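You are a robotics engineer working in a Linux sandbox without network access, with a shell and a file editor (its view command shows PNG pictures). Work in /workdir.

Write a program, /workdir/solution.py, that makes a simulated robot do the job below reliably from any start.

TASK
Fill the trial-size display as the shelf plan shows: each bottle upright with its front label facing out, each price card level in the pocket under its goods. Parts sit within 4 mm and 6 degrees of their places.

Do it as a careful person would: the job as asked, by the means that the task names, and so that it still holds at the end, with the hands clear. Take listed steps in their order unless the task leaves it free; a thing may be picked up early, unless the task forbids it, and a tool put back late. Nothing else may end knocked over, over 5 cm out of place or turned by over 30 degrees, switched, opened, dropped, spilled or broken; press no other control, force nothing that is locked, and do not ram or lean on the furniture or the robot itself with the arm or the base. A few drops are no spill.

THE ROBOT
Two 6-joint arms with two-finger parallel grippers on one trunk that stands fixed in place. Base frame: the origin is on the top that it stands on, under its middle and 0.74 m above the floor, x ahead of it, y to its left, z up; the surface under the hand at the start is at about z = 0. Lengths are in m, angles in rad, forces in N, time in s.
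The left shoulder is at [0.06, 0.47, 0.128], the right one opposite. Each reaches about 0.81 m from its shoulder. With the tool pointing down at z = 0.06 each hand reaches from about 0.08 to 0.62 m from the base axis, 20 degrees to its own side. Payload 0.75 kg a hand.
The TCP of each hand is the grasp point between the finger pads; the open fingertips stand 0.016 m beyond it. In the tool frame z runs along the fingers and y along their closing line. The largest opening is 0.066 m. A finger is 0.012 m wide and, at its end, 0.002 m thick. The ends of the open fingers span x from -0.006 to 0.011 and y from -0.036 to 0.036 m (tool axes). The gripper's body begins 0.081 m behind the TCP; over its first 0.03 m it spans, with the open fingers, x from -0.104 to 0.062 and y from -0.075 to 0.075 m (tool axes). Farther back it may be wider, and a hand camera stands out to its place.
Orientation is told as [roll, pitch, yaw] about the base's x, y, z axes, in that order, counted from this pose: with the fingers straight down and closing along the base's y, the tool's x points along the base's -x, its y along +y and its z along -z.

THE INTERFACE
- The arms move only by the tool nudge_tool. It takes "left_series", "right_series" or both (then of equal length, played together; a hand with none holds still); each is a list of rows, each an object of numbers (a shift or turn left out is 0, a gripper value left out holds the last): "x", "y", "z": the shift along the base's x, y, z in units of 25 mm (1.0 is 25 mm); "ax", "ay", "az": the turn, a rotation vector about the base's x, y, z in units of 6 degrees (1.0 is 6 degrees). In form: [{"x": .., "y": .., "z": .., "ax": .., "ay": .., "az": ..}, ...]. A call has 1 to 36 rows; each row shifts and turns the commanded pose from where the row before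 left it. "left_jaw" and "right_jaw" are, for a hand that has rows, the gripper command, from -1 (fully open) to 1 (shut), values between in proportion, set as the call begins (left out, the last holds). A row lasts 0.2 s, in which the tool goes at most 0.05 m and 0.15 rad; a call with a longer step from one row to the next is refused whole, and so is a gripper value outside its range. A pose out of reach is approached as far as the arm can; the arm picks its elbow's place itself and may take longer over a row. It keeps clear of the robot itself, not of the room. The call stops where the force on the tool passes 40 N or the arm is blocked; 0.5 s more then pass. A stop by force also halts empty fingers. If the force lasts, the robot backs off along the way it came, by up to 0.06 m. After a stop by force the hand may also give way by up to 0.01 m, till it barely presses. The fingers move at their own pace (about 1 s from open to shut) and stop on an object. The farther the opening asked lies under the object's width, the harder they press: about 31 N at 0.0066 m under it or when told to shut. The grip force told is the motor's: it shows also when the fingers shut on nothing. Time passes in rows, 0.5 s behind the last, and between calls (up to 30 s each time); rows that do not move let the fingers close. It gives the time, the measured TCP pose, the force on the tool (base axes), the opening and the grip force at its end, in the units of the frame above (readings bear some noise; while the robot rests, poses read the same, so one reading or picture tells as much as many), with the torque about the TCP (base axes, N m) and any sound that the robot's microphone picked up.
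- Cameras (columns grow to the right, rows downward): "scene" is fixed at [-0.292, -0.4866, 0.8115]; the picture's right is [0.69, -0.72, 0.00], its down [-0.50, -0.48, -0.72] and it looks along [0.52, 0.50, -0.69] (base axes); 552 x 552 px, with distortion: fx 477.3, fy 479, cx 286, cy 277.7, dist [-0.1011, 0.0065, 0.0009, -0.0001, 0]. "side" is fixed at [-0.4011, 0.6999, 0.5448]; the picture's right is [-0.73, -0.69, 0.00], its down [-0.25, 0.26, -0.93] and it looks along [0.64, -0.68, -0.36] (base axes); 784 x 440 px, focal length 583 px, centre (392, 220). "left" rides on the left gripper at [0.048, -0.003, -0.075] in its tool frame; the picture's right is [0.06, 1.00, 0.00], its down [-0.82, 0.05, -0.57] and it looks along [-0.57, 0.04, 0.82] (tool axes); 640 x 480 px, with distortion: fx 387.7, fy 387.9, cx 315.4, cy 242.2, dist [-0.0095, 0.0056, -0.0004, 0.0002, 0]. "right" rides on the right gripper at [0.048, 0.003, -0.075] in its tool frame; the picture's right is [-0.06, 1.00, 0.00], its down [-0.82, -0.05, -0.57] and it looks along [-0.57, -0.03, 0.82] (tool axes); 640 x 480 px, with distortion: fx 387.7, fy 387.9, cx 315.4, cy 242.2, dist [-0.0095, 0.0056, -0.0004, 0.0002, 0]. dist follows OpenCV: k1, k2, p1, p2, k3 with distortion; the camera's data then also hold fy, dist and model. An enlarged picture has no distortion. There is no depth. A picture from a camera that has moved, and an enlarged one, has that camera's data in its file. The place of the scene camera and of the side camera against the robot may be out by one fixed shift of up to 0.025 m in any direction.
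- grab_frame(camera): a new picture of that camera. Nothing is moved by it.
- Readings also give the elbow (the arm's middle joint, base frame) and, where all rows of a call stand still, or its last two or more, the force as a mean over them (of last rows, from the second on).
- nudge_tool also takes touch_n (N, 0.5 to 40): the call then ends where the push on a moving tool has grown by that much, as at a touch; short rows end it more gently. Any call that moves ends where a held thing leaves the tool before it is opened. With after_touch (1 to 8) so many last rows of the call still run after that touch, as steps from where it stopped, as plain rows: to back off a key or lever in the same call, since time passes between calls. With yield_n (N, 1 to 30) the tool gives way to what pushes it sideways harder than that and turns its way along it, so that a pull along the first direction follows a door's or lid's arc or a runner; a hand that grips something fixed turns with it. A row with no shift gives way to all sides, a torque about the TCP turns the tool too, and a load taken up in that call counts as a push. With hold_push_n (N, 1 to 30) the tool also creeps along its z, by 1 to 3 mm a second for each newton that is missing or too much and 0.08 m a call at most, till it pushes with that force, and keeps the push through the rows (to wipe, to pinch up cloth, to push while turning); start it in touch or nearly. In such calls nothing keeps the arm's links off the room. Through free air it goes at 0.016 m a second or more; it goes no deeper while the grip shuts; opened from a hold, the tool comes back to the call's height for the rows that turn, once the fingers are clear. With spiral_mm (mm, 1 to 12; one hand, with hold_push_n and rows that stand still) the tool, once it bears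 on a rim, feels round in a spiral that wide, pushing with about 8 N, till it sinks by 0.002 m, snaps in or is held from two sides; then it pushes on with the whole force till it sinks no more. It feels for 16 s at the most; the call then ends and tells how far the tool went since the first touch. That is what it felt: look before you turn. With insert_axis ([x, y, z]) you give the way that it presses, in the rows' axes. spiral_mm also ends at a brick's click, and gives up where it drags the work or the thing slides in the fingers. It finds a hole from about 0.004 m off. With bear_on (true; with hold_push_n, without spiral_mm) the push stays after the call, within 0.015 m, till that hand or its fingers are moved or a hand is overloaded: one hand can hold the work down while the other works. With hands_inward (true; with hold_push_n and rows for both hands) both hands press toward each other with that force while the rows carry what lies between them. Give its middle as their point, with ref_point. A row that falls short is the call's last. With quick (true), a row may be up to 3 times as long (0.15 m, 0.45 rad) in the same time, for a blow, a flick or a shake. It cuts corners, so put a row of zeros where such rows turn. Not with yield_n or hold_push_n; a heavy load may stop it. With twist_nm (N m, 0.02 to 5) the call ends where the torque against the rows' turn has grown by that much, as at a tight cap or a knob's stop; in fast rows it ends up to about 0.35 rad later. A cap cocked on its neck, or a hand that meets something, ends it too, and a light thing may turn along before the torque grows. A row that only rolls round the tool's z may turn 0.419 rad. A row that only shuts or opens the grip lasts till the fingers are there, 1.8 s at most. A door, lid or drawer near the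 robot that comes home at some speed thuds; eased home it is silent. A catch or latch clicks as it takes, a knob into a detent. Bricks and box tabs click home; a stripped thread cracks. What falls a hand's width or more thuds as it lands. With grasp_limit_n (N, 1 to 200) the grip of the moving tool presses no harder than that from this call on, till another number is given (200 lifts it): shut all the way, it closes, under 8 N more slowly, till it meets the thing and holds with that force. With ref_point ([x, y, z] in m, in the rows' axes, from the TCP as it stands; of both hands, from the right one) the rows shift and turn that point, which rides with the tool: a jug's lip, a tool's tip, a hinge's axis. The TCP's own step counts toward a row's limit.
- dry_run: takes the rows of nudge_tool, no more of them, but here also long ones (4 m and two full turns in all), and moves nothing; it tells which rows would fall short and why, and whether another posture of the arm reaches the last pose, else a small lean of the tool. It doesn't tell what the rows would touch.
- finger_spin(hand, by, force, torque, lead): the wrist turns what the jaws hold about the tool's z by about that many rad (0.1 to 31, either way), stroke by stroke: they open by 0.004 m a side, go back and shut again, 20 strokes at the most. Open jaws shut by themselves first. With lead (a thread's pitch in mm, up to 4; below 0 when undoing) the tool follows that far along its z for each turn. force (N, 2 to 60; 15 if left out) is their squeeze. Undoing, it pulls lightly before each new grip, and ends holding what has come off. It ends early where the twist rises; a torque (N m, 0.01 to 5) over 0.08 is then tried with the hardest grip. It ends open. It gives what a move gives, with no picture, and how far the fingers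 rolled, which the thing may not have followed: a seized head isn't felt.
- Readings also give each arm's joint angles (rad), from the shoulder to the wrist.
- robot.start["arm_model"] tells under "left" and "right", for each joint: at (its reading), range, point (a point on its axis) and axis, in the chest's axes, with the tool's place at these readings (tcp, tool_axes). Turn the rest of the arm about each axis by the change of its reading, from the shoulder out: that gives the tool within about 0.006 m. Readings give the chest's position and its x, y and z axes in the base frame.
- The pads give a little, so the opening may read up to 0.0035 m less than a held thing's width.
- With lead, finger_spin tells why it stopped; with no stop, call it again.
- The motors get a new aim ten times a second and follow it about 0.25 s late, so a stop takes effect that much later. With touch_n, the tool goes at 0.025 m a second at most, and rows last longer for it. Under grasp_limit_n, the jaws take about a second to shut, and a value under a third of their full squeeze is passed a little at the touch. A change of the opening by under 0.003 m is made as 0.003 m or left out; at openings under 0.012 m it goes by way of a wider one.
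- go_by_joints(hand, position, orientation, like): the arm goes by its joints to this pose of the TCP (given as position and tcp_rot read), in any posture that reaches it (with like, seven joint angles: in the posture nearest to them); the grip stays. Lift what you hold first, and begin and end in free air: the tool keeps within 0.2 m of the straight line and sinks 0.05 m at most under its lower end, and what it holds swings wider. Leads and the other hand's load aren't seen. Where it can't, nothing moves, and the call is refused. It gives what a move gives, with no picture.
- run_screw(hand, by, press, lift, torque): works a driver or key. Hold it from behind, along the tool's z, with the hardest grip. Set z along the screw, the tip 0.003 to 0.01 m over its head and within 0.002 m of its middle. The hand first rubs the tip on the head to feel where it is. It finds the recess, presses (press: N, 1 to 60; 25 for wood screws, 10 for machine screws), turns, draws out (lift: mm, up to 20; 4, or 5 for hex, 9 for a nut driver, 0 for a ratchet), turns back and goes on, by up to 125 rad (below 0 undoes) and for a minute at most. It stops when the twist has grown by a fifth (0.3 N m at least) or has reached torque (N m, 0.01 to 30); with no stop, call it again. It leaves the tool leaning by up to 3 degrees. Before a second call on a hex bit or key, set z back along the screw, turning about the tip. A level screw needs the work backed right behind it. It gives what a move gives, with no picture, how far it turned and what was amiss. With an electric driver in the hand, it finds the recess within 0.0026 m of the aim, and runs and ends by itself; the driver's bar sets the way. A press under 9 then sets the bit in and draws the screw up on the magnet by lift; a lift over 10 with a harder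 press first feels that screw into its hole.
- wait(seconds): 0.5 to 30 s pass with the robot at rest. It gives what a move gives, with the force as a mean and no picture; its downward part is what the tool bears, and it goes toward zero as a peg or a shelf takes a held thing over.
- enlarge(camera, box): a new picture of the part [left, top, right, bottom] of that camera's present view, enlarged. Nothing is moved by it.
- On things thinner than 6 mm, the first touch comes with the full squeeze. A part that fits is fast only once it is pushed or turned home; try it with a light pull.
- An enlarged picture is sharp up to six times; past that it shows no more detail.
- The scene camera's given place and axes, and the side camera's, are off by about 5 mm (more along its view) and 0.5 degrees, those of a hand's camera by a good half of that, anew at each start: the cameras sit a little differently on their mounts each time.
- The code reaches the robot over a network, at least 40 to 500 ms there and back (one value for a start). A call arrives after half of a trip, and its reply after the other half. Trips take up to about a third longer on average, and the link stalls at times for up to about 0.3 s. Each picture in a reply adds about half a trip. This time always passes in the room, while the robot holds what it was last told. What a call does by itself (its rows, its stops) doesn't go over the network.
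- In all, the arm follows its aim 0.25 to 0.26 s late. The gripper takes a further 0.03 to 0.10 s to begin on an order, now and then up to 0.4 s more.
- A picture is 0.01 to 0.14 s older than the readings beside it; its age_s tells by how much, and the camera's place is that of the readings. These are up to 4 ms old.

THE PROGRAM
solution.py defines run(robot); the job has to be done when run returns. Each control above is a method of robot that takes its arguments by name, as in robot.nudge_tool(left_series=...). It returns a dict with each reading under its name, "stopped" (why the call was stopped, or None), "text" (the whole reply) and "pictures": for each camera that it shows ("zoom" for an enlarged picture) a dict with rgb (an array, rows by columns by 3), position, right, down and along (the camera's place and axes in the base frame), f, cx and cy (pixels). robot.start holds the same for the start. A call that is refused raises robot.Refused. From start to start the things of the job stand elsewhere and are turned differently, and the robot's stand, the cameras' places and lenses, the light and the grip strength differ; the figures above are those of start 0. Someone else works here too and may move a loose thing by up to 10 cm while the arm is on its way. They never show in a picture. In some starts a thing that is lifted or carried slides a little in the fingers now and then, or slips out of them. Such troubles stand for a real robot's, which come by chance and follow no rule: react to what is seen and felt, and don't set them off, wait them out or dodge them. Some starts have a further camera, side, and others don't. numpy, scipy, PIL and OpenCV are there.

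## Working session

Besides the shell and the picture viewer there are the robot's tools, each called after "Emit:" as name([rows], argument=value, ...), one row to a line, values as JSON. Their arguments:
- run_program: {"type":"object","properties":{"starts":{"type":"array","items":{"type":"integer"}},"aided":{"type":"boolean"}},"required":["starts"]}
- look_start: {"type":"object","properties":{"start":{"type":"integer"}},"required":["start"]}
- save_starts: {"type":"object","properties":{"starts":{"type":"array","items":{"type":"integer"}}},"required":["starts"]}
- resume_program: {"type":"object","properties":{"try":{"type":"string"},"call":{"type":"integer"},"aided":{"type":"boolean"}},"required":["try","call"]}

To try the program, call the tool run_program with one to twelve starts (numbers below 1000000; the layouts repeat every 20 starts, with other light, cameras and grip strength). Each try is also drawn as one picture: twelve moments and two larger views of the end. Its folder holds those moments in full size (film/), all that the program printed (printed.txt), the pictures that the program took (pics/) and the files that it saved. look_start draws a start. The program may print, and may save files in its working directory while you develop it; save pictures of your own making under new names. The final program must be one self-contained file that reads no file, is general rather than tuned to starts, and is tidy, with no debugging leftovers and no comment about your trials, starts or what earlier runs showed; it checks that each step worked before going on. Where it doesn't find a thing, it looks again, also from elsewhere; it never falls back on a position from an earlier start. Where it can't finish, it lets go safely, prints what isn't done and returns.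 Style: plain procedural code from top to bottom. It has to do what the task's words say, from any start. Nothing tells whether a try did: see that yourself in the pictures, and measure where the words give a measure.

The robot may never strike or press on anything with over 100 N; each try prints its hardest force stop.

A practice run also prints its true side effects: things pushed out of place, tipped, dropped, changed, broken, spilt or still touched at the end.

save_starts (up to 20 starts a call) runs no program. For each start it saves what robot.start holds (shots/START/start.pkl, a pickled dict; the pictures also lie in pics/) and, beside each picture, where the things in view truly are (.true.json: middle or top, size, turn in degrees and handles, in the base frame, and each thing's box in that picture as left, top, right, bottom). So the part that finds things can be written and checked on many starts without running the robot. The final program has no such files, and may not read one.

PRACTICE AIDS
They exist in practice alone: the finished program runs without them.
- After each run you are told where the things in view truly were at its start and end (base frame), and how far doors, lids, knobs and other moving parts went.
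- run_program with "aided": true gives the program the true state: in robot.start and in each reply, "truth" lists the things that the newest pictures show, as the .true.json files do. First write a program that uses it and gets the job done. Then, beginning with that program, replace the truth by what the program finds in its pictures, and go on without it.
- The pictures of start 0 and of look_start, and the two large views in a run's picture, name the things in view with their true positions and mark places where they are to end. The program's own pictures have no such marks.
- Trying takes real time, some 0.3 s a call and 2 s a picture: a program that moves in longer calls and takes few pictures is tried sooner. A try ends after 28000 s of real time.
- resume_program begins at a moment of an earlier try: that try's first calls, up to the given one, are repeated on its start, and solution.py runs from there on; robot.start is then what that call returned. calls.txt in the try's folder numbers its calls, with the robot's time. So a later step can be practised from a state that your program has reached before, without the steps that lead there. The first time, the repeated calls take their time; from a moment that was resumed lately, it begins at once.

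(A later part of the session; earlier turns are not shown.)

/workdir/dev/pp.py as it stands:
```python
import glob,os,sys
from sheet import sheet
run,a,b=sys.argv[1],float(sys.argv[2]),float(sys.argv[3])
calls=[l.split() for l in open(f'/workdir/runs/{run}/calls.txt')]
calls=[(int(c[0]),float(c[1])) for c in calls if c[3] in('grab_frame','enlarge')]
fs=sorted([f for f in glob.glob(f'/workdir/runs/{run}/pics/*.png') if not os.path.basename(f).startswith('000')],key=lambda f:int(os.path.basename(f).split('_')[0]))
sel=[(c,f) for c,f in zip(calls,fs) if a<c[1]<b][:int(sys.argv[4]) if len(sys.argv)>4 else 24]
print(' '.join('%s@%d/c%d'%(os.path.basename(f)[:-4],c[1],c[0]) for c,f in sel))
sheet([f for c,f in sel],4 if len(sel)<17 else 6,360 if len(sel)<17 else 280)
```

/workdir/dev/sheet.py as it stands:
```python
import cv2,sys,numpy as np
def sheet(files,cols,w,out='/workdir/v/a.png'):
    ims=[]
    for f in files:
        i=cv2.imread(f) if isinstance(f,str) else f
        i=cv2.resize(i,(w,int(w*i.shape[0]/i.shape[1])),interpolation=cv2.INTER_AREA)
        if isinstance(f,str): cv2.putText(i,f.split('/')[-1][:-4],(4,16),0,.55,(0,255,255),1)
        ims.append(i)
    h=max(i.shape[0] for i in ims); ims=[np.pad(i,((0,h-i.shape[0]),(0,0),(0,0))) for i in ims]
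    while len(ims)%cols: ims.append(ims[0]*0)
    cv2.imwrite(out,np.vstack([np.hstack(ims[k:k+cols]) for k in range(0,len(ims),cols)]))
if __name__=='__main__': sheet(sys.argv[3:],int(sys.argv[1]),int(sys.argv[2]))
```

View /workdir/v/b.png

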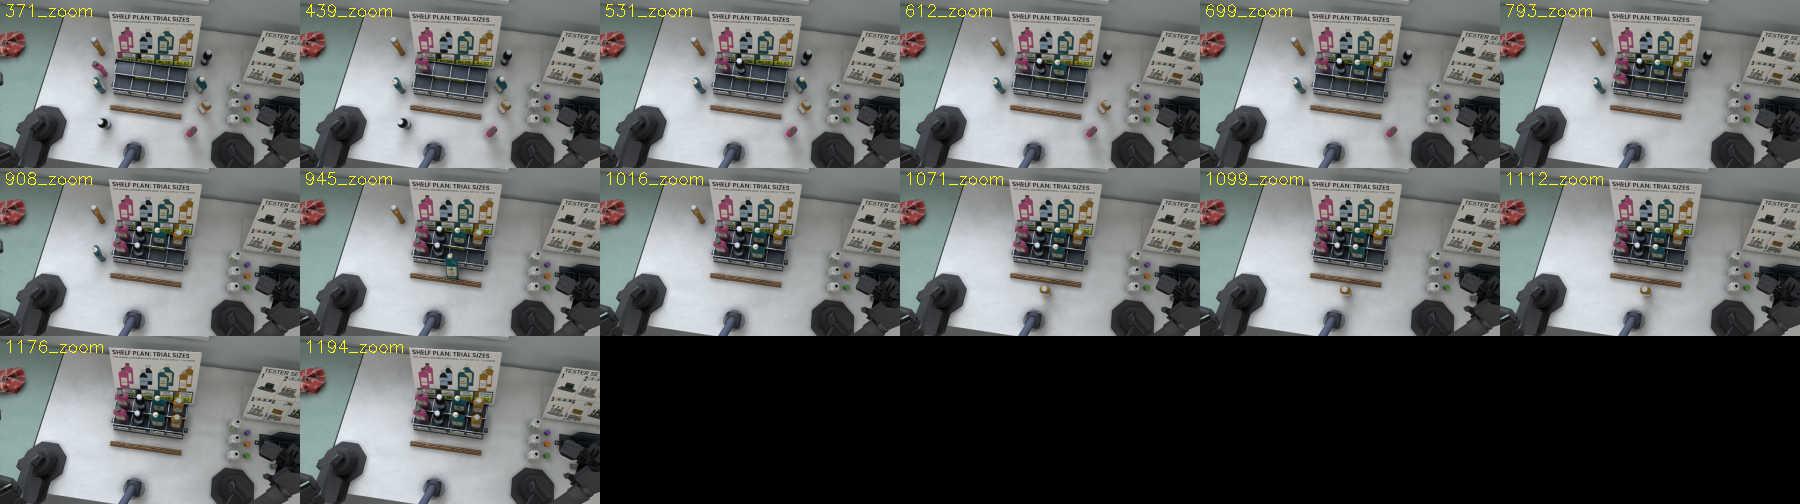

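View /workdir/v/c.png

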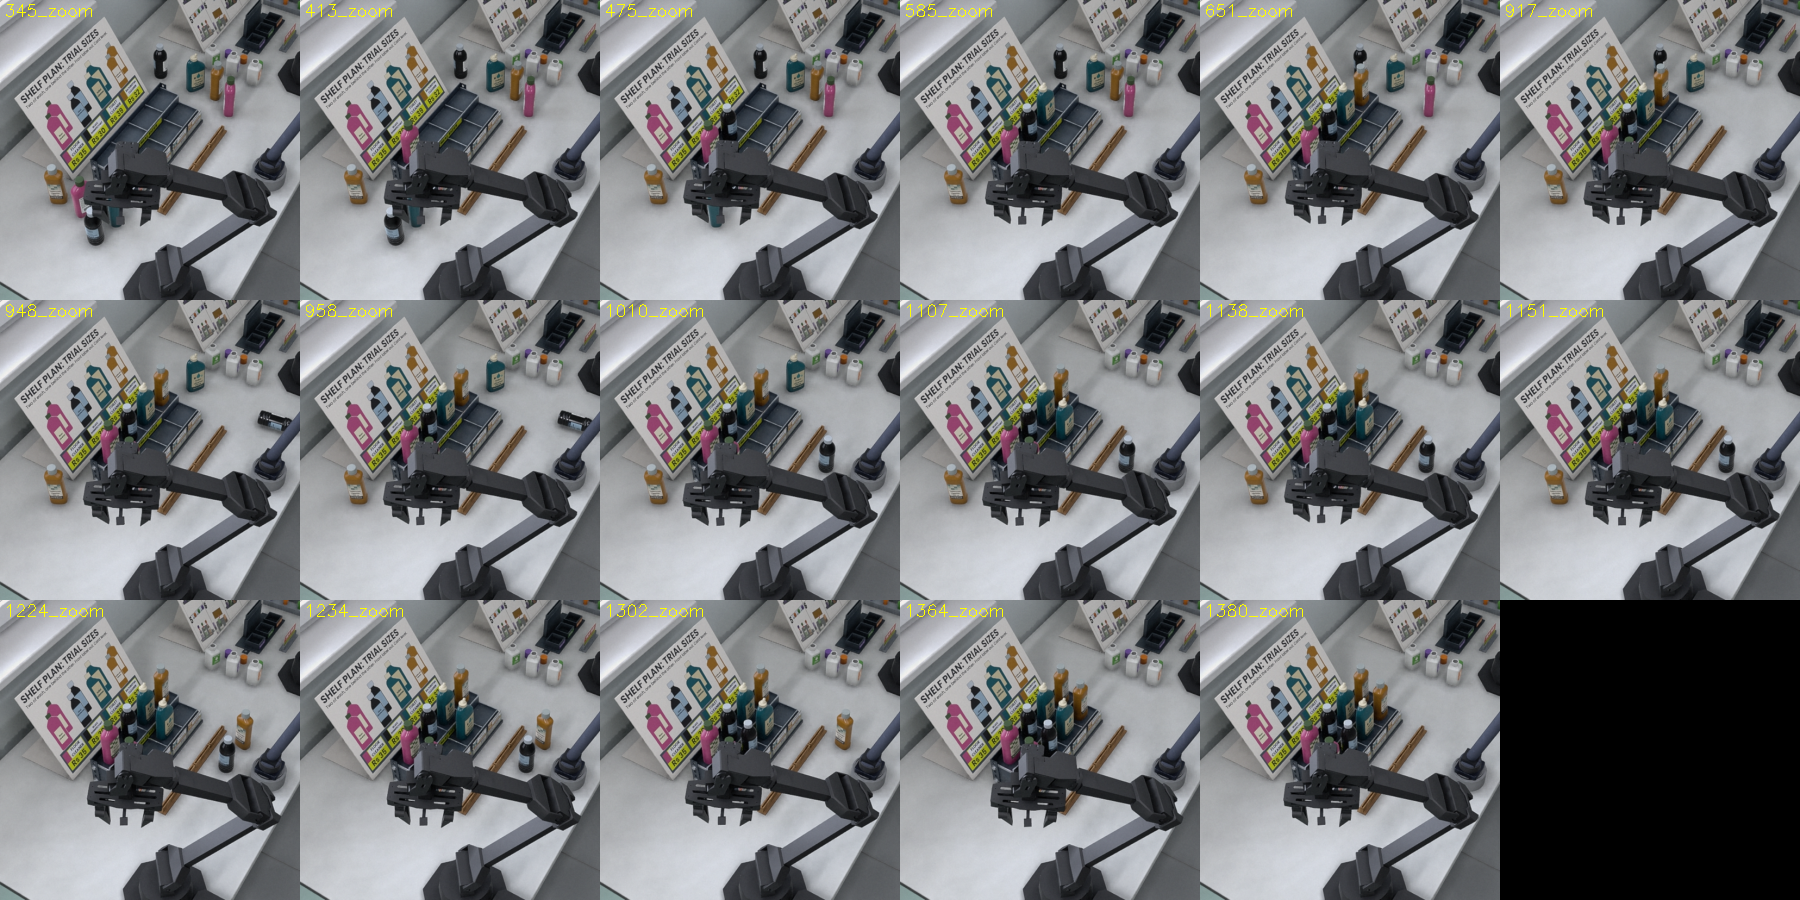

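View /workdir/v/a.png

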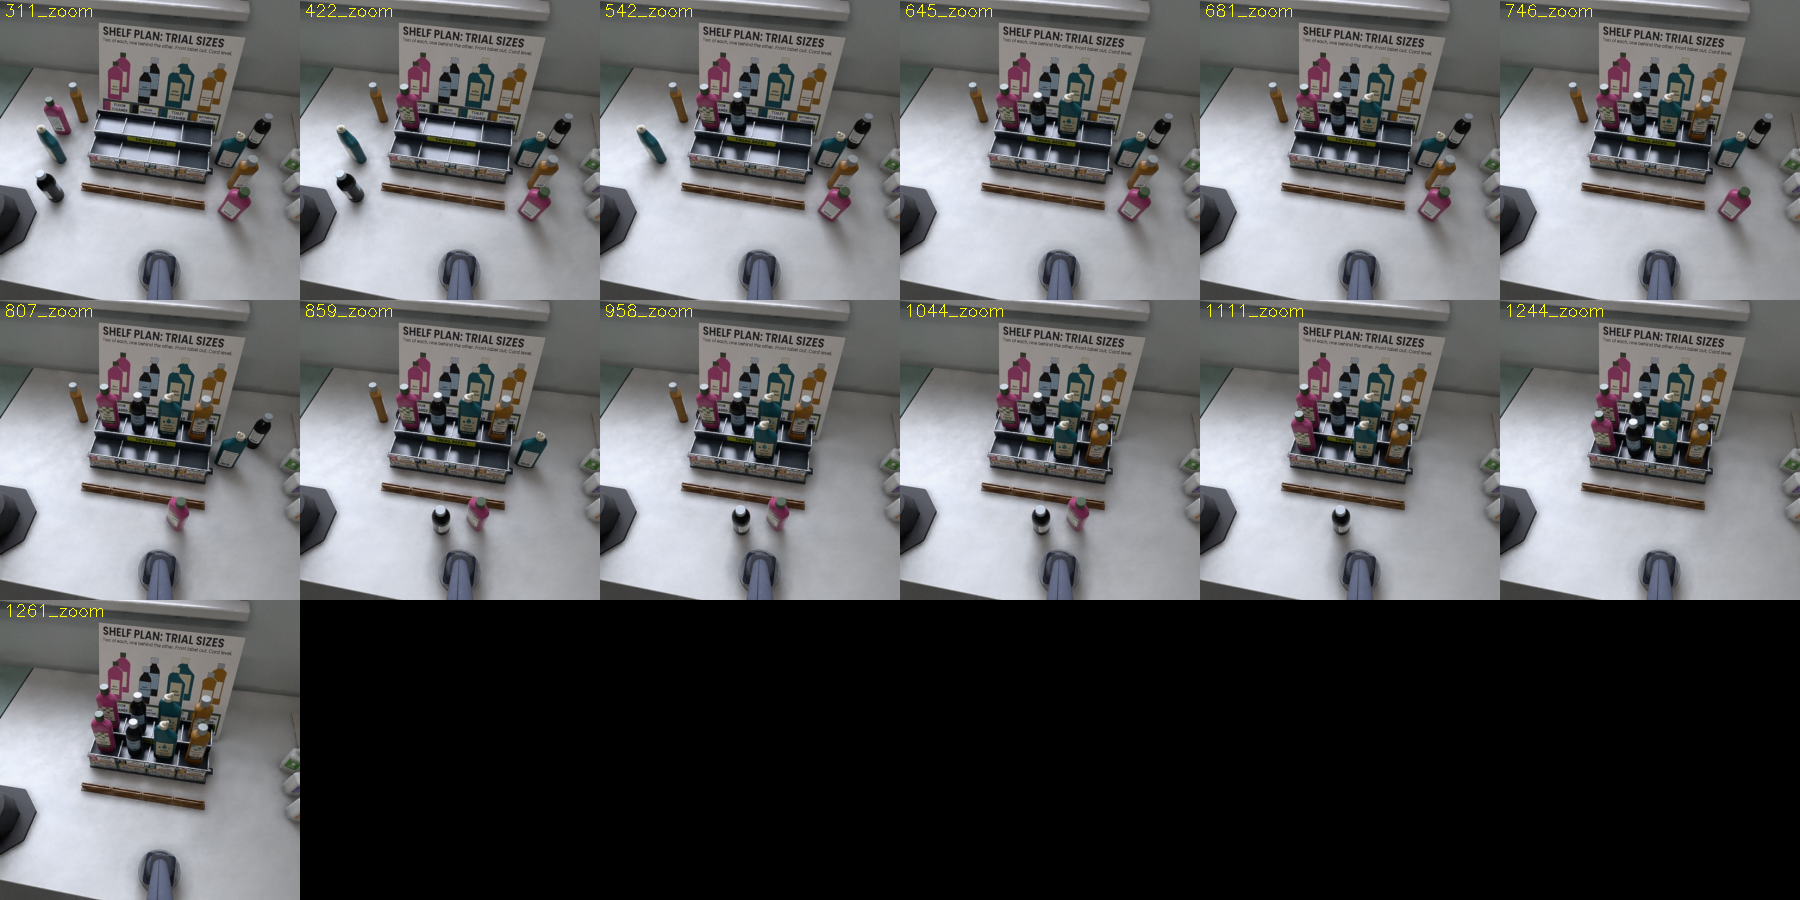

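```bash
cd /workdir && grep -n "CARRY.*floor cleaner bottle\|PRINT" runs/047_start295/log.txt | cut -c1-200; t=$(grep "CARRY.*floor cleaner bottle" runs/047_start295/log.txt | tail -1 | cut -d' ' -f1); SKIP="  find\|fingers" dev/lg.sh 047_start295 $t $((t+200)) 230 | head -60; sed -n 1,200p src/b_models.py | grep -n "lift\|poise\|dip" 
```

```text
139:745 CARRY call 373 floor cleaner bottle left cost 0.8 thick 24 [384.2 365.8   1.2] -> [391.8 214.4  71.2] az -165 pitch -0 cpu 0.1
224:1184 CARRY call 621 floor cleaner bottle left cost 5.0 thick 24 [ 221.9 -187.6   -0.7] -> [323.8 214.3  41. ] az -90 pitch 38 cpu 0.0
401:1965 PRINT mem 359 cpu 170 pics 366 calls 1077 time 1964.9
1184 watch fl 0.84/0.1 to 0.77/0.2 ba 0.64/0.3 di 0.82/0.1
1184 CARRY call 621 floor bottle left cost 5.0 thick 24 [221.9 -187.6 -0.7] -> [323.8 214.3 41. ] az -90 pitch 38 cpu 0.0
1197 settle 0 [-0.7 -0.2 -2.7 0.1 -0.1 -0. ] [-0.7 -0.2 -2.7 0.1 -0.1 -0. ] [3.2, -9.9, 3.6]
1199 locate floor bottle im212-213 score 0.89 q 0.57 col 0.55 front 1.0 at [222.3 -186.8 -0.7] 28 tilt 0 | err [-0.8 -1. 0.1] yaw 0 tt 0 moved [0.3 0.8 -0.1 0.2 0. 0.2] le35/50 ri109/195
1208 settle 3 [-9.5 13.4 21.1 0. 0. -0.2] [-0.1 -1.1 -0.8 -0.1 -0.1 -0.2] [2.7, -13.3, 2.8]
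1213 settle 2 [-0.1 -1.1 21.2 -0.1 -0.1 -0.2] [-0.3 0.8 -1. 0.4 0.2 0. ] [-1.5, 7.2, -4.1]
1226 settle 6 [-0.3 0.8 2. 0.4 0.2 0. ] [0.1 -1.1 3.8 -0.5 -0.1 -0.1] [1.2, -6.9, 1.2]
1242 settle 0 [0.3 -0.3 -0.8 0.2 0.1 -0.1] [0.3 -0.3 -0.8 0.2 0.1 -0.1] [2.9, -2.0, -0.9]
1256 held1 floor bottle im214-216 score 0.96 q 0.60 col 0.62 front 1.2 at [324.2 216.6 67.2] -0 tilt 0 | err [-0.5 0. 1. ] yaw -0 tt 1 moved [0.7 1.9 -1.1 0.1 -0.5 -0.2] le32/53 ri94/181 si107/147
1256 to go [0.4 2.3 26.2 0.2 -0.4 -0.2]
1256 settle 0 [-0.5 1.7 -1.8 0.2 -0.4 -0.2] [-0.5 1.7 -1.8 0.2 -0.4 -0.2] None
1263 settle 3 [-0.5 1.7 20.2 0.2 -0.4 -0.2] [-0.2 0.4 -0.1 0.1 0.2 0.1] [2.3, -0.4, -2.0]
1266 held1 floor bottle im217-219 score 0.96 q 0.61 col 0.62 front 1.1 at [322.7 214.9 46.8] 0 tilt 0 | err [-0.3 -0.7 0.6] yaw 0 tt 1 moved [-0.4 0.1 -0.1 0.2 0. -0.1] le36/58 ri100/180 si110/158
1266 to go [-1. 0.6 5.8 0.2 0.2 0.1]
1269 settle 1 [-0.6 0. -0.2 0.2 0.2 0.1] [-0.2 0.1 -0.1 0.3 0.1 0.1] [1.3, 0.4, -1.3]
1272 held1 floor bottle im220-222 score 0.97 q 0.60 col 0.64 front 1.1 at [323.3 214.7 46.9] 0 tilt 0 | err [-0.9 0.2 0.8] yaw 0 tt 1 moved [-0. -0.5 0. -0.1 -0.1 0. ] le34/54 ri101/180 si111/165
1272 to go [-0.4 0.4 5.9 0.2 0. 0.2]
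1278 held1 floor bottle im223-225 score 0.93 q 0.60 col 0.55 front 1.1 at [324.5 211.9 42.2] 1 tilt 0 | err [-0.9 0. 1.1] yaw 0 tt 1 moved [0.4 1.1 0.3 0.4 -0.1 0. ] le35/58 ri104/182 si112/169
1278 to go [0.8 -2.4 1.2 -0.3 -0.1 0.4]
1292 settle 5 [-0.6 -0.4 0.6 -0.1 -0. 0.4] [-0.3 0.2 0.3 0.1 0.2 0. ] [-1.9, 1.2, -3.3]
1295 held1 floor bottle im226-228 score 0.96 q 0.61 col 0.61 front 1.1 at [323.6 214.9 47.4] 0 tilt 0 | err [-0.6 -0.5 1.2] yaw 0 tt 1 moved [0.7 0.2 0.1 0. -0.1 0. ] le35/58 ri103/182 si113/166
1295 to go [-0.2 0.6 6.4 0.1 0.1 0. ]
1301 held1 floor bottle im229-231 score 0.95 q 0.59 col 0.62 front 1.1 at [326.7 212.7 42.2] -0 tilt 0 | err [-0.2 -0.5 1. ] yaw -0 tt 0 moved [-0.5 1.1 0.3 0.4 0.1 -0.2] le36/59 ri102/183 si111/168
1301 to go [2.9 -1.6 1.2 -0.1 -0.5 -0.2]
1310 settle 3 [0.8 0.5 0.4 0.4 -0.1 -0.2] [0.1 -0.1 0.5 -0.1 -0.2 -0.1] [1.2, -1.2, -0.8]
1313 held1 floor bottle im232-234 score 0.97 q 0.60 col 0.64 front 1.1 at [324.3 214.2 47.3] 0 tilt 0 | err [-0.2 -0. 1.1] yaw -0 tt 1 moved [-0.1 0.2 -0.3 -0. 0. 0. ] le36/60 ri102/181 si113/168
1313 to go [0.5 -0.1 6.3 -0.1 -0.1 -0. ]
1319 held1 floor bottle im235-237 score 0.94 q 0.60 col 0.59 front 1.1 at [324.8 212.2 42.2] 0 tilt 0 | err [-0.7 0. 1.1] yaw 0 tt 0 moved [-0.1 1.5 -0.1 0.7 -0.1 0. ] le37/63 ri102/183 si112/166
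1319 to go [1. -2.1 1.2 -0.1 -0.1 0.3]
1327 settle 2 [-0.4 0.3 -0.6 0.6 0.4 0.4] [0.6 -0.1 0.1 -0.1 -0.1 -0. ] [2.7, -1.9, -1.0]
1330 held1 floor bottle im238-240 score 0.96 q 0.60 col 0.63 front 1.1 at [323.6 213.9 47.1] -0 tilt 0 | err [-0.7 -0.3 1. ] yaw -0 tt 1 moved [-1. -0.1 0.1 -0. 0.1 -0.2] le36/63 ri103/181 si115/169
1330 to go [-0.1 -0.4 6.1 -0.1 -0. -0.2]
1336 held1 floor bottle im241-243 score 0.98 q 0.60 col 0.65 front 1.2 at [325.2 213.4 42.2] 0 tilt 0 | err [-0.5 -0.8 1. ] yaw 0 tt 0 moved [-0.3 0.5 -0.1 0.3 -0. -0. ] le36/63 ri104/183 si115/167
1336 to go [1.5 -0.9 1.2 -0.1 -0.4 0.3]
1348 locate floor bottle im244-246 score 0.97 q 0.63 col 0.57 front 1.2 at [324.8 213.8 41.6] 1 tilt 0 | err [-0.8 -0.4 0.4] yaw 0 tt 0 moved [-0.4 0.4 0.6 -0.1 -0.3 0.5] le22/39 ri108/187 si131/178
1369 watch to 0.79/0.2 ba 0.52/0.4 di 0.82/0.1
1369 CARRY call 736 disinfectant bottle right cost 3.5 thick 23 [506.4 -225.3 0.5] -> [135. -34.8 0. ] az 105 pitch 7 cpu 3.1
148:        lift=28 * MM, poise=6 * MM, dip=-2.5 * MM, middle=np.array([[0, 0, height / 2]]) * MM)
176:        hold=hold_at((0, 0, 46), [-90, 90], 45, 1, 17), lift=50 * MM, poise=35 * MM, dip=23 * MM)
```

```bash
cd /workdir/dev && python3 pp.py 049_start315 1215 1330 24
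```

```text
683_left@1249/c628 685_right@1251/c630 691_left@1261/c636 693_right@1263/c638 699_left@1273/c644 701_right@1275/c646 704_left@1279/c649 706_right@1280/c651 712_left@1290/c657 714_right@1292/c659 717_left@1296/c662 719_right@1297/c664 723_left@1303/c668 725_right@1305/c670 728_left@1309/c673 731_right@1310/c675 738_left@1323/c682 740_right@1324/c684
```

```bash
cd /workdir && cmp solution.py runs/049_start316/solution.py && cmp solution.py solution_v6.py && echo "final = tested" && head -30 solution.py && grep -c "" solution.py
```

```text
final = tested
"""Fill the trial-size display as its shelf plan shows.

The program looks the top over with the hand cameras and fits models of the display, the plan, the
bottles and the cards to what it sees. The display also serves as the target on which the arms and
the cameras are calibrated. Bottles are carried by their caps and cards by their faces; each part
is measured in the hand before it is set down, and again after it was let go.
"""
from itertools import compress, permutations
from types import SimpleNamespace as Record

import cv2
import numpy as np
from scipy.sparse import csr_matrix
from scipy.sparse.csgraph import dijkstra
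from scipy.spatial import cKDTree
from scipy.spatial.transform import Rotation

MM = 1e-3
DEG = np.pi / 180
UP = np.array([0, 0, 1.0])
FINGERS_DOWN = np.diag([-1., 1, -1])
rng = np.random.default_rng(0)


class Trouble(Exception):
    """A step did not go as planned."""


def attempt(step, *arguments):
    """Do a step, and tell whether it went through."""
1988
```

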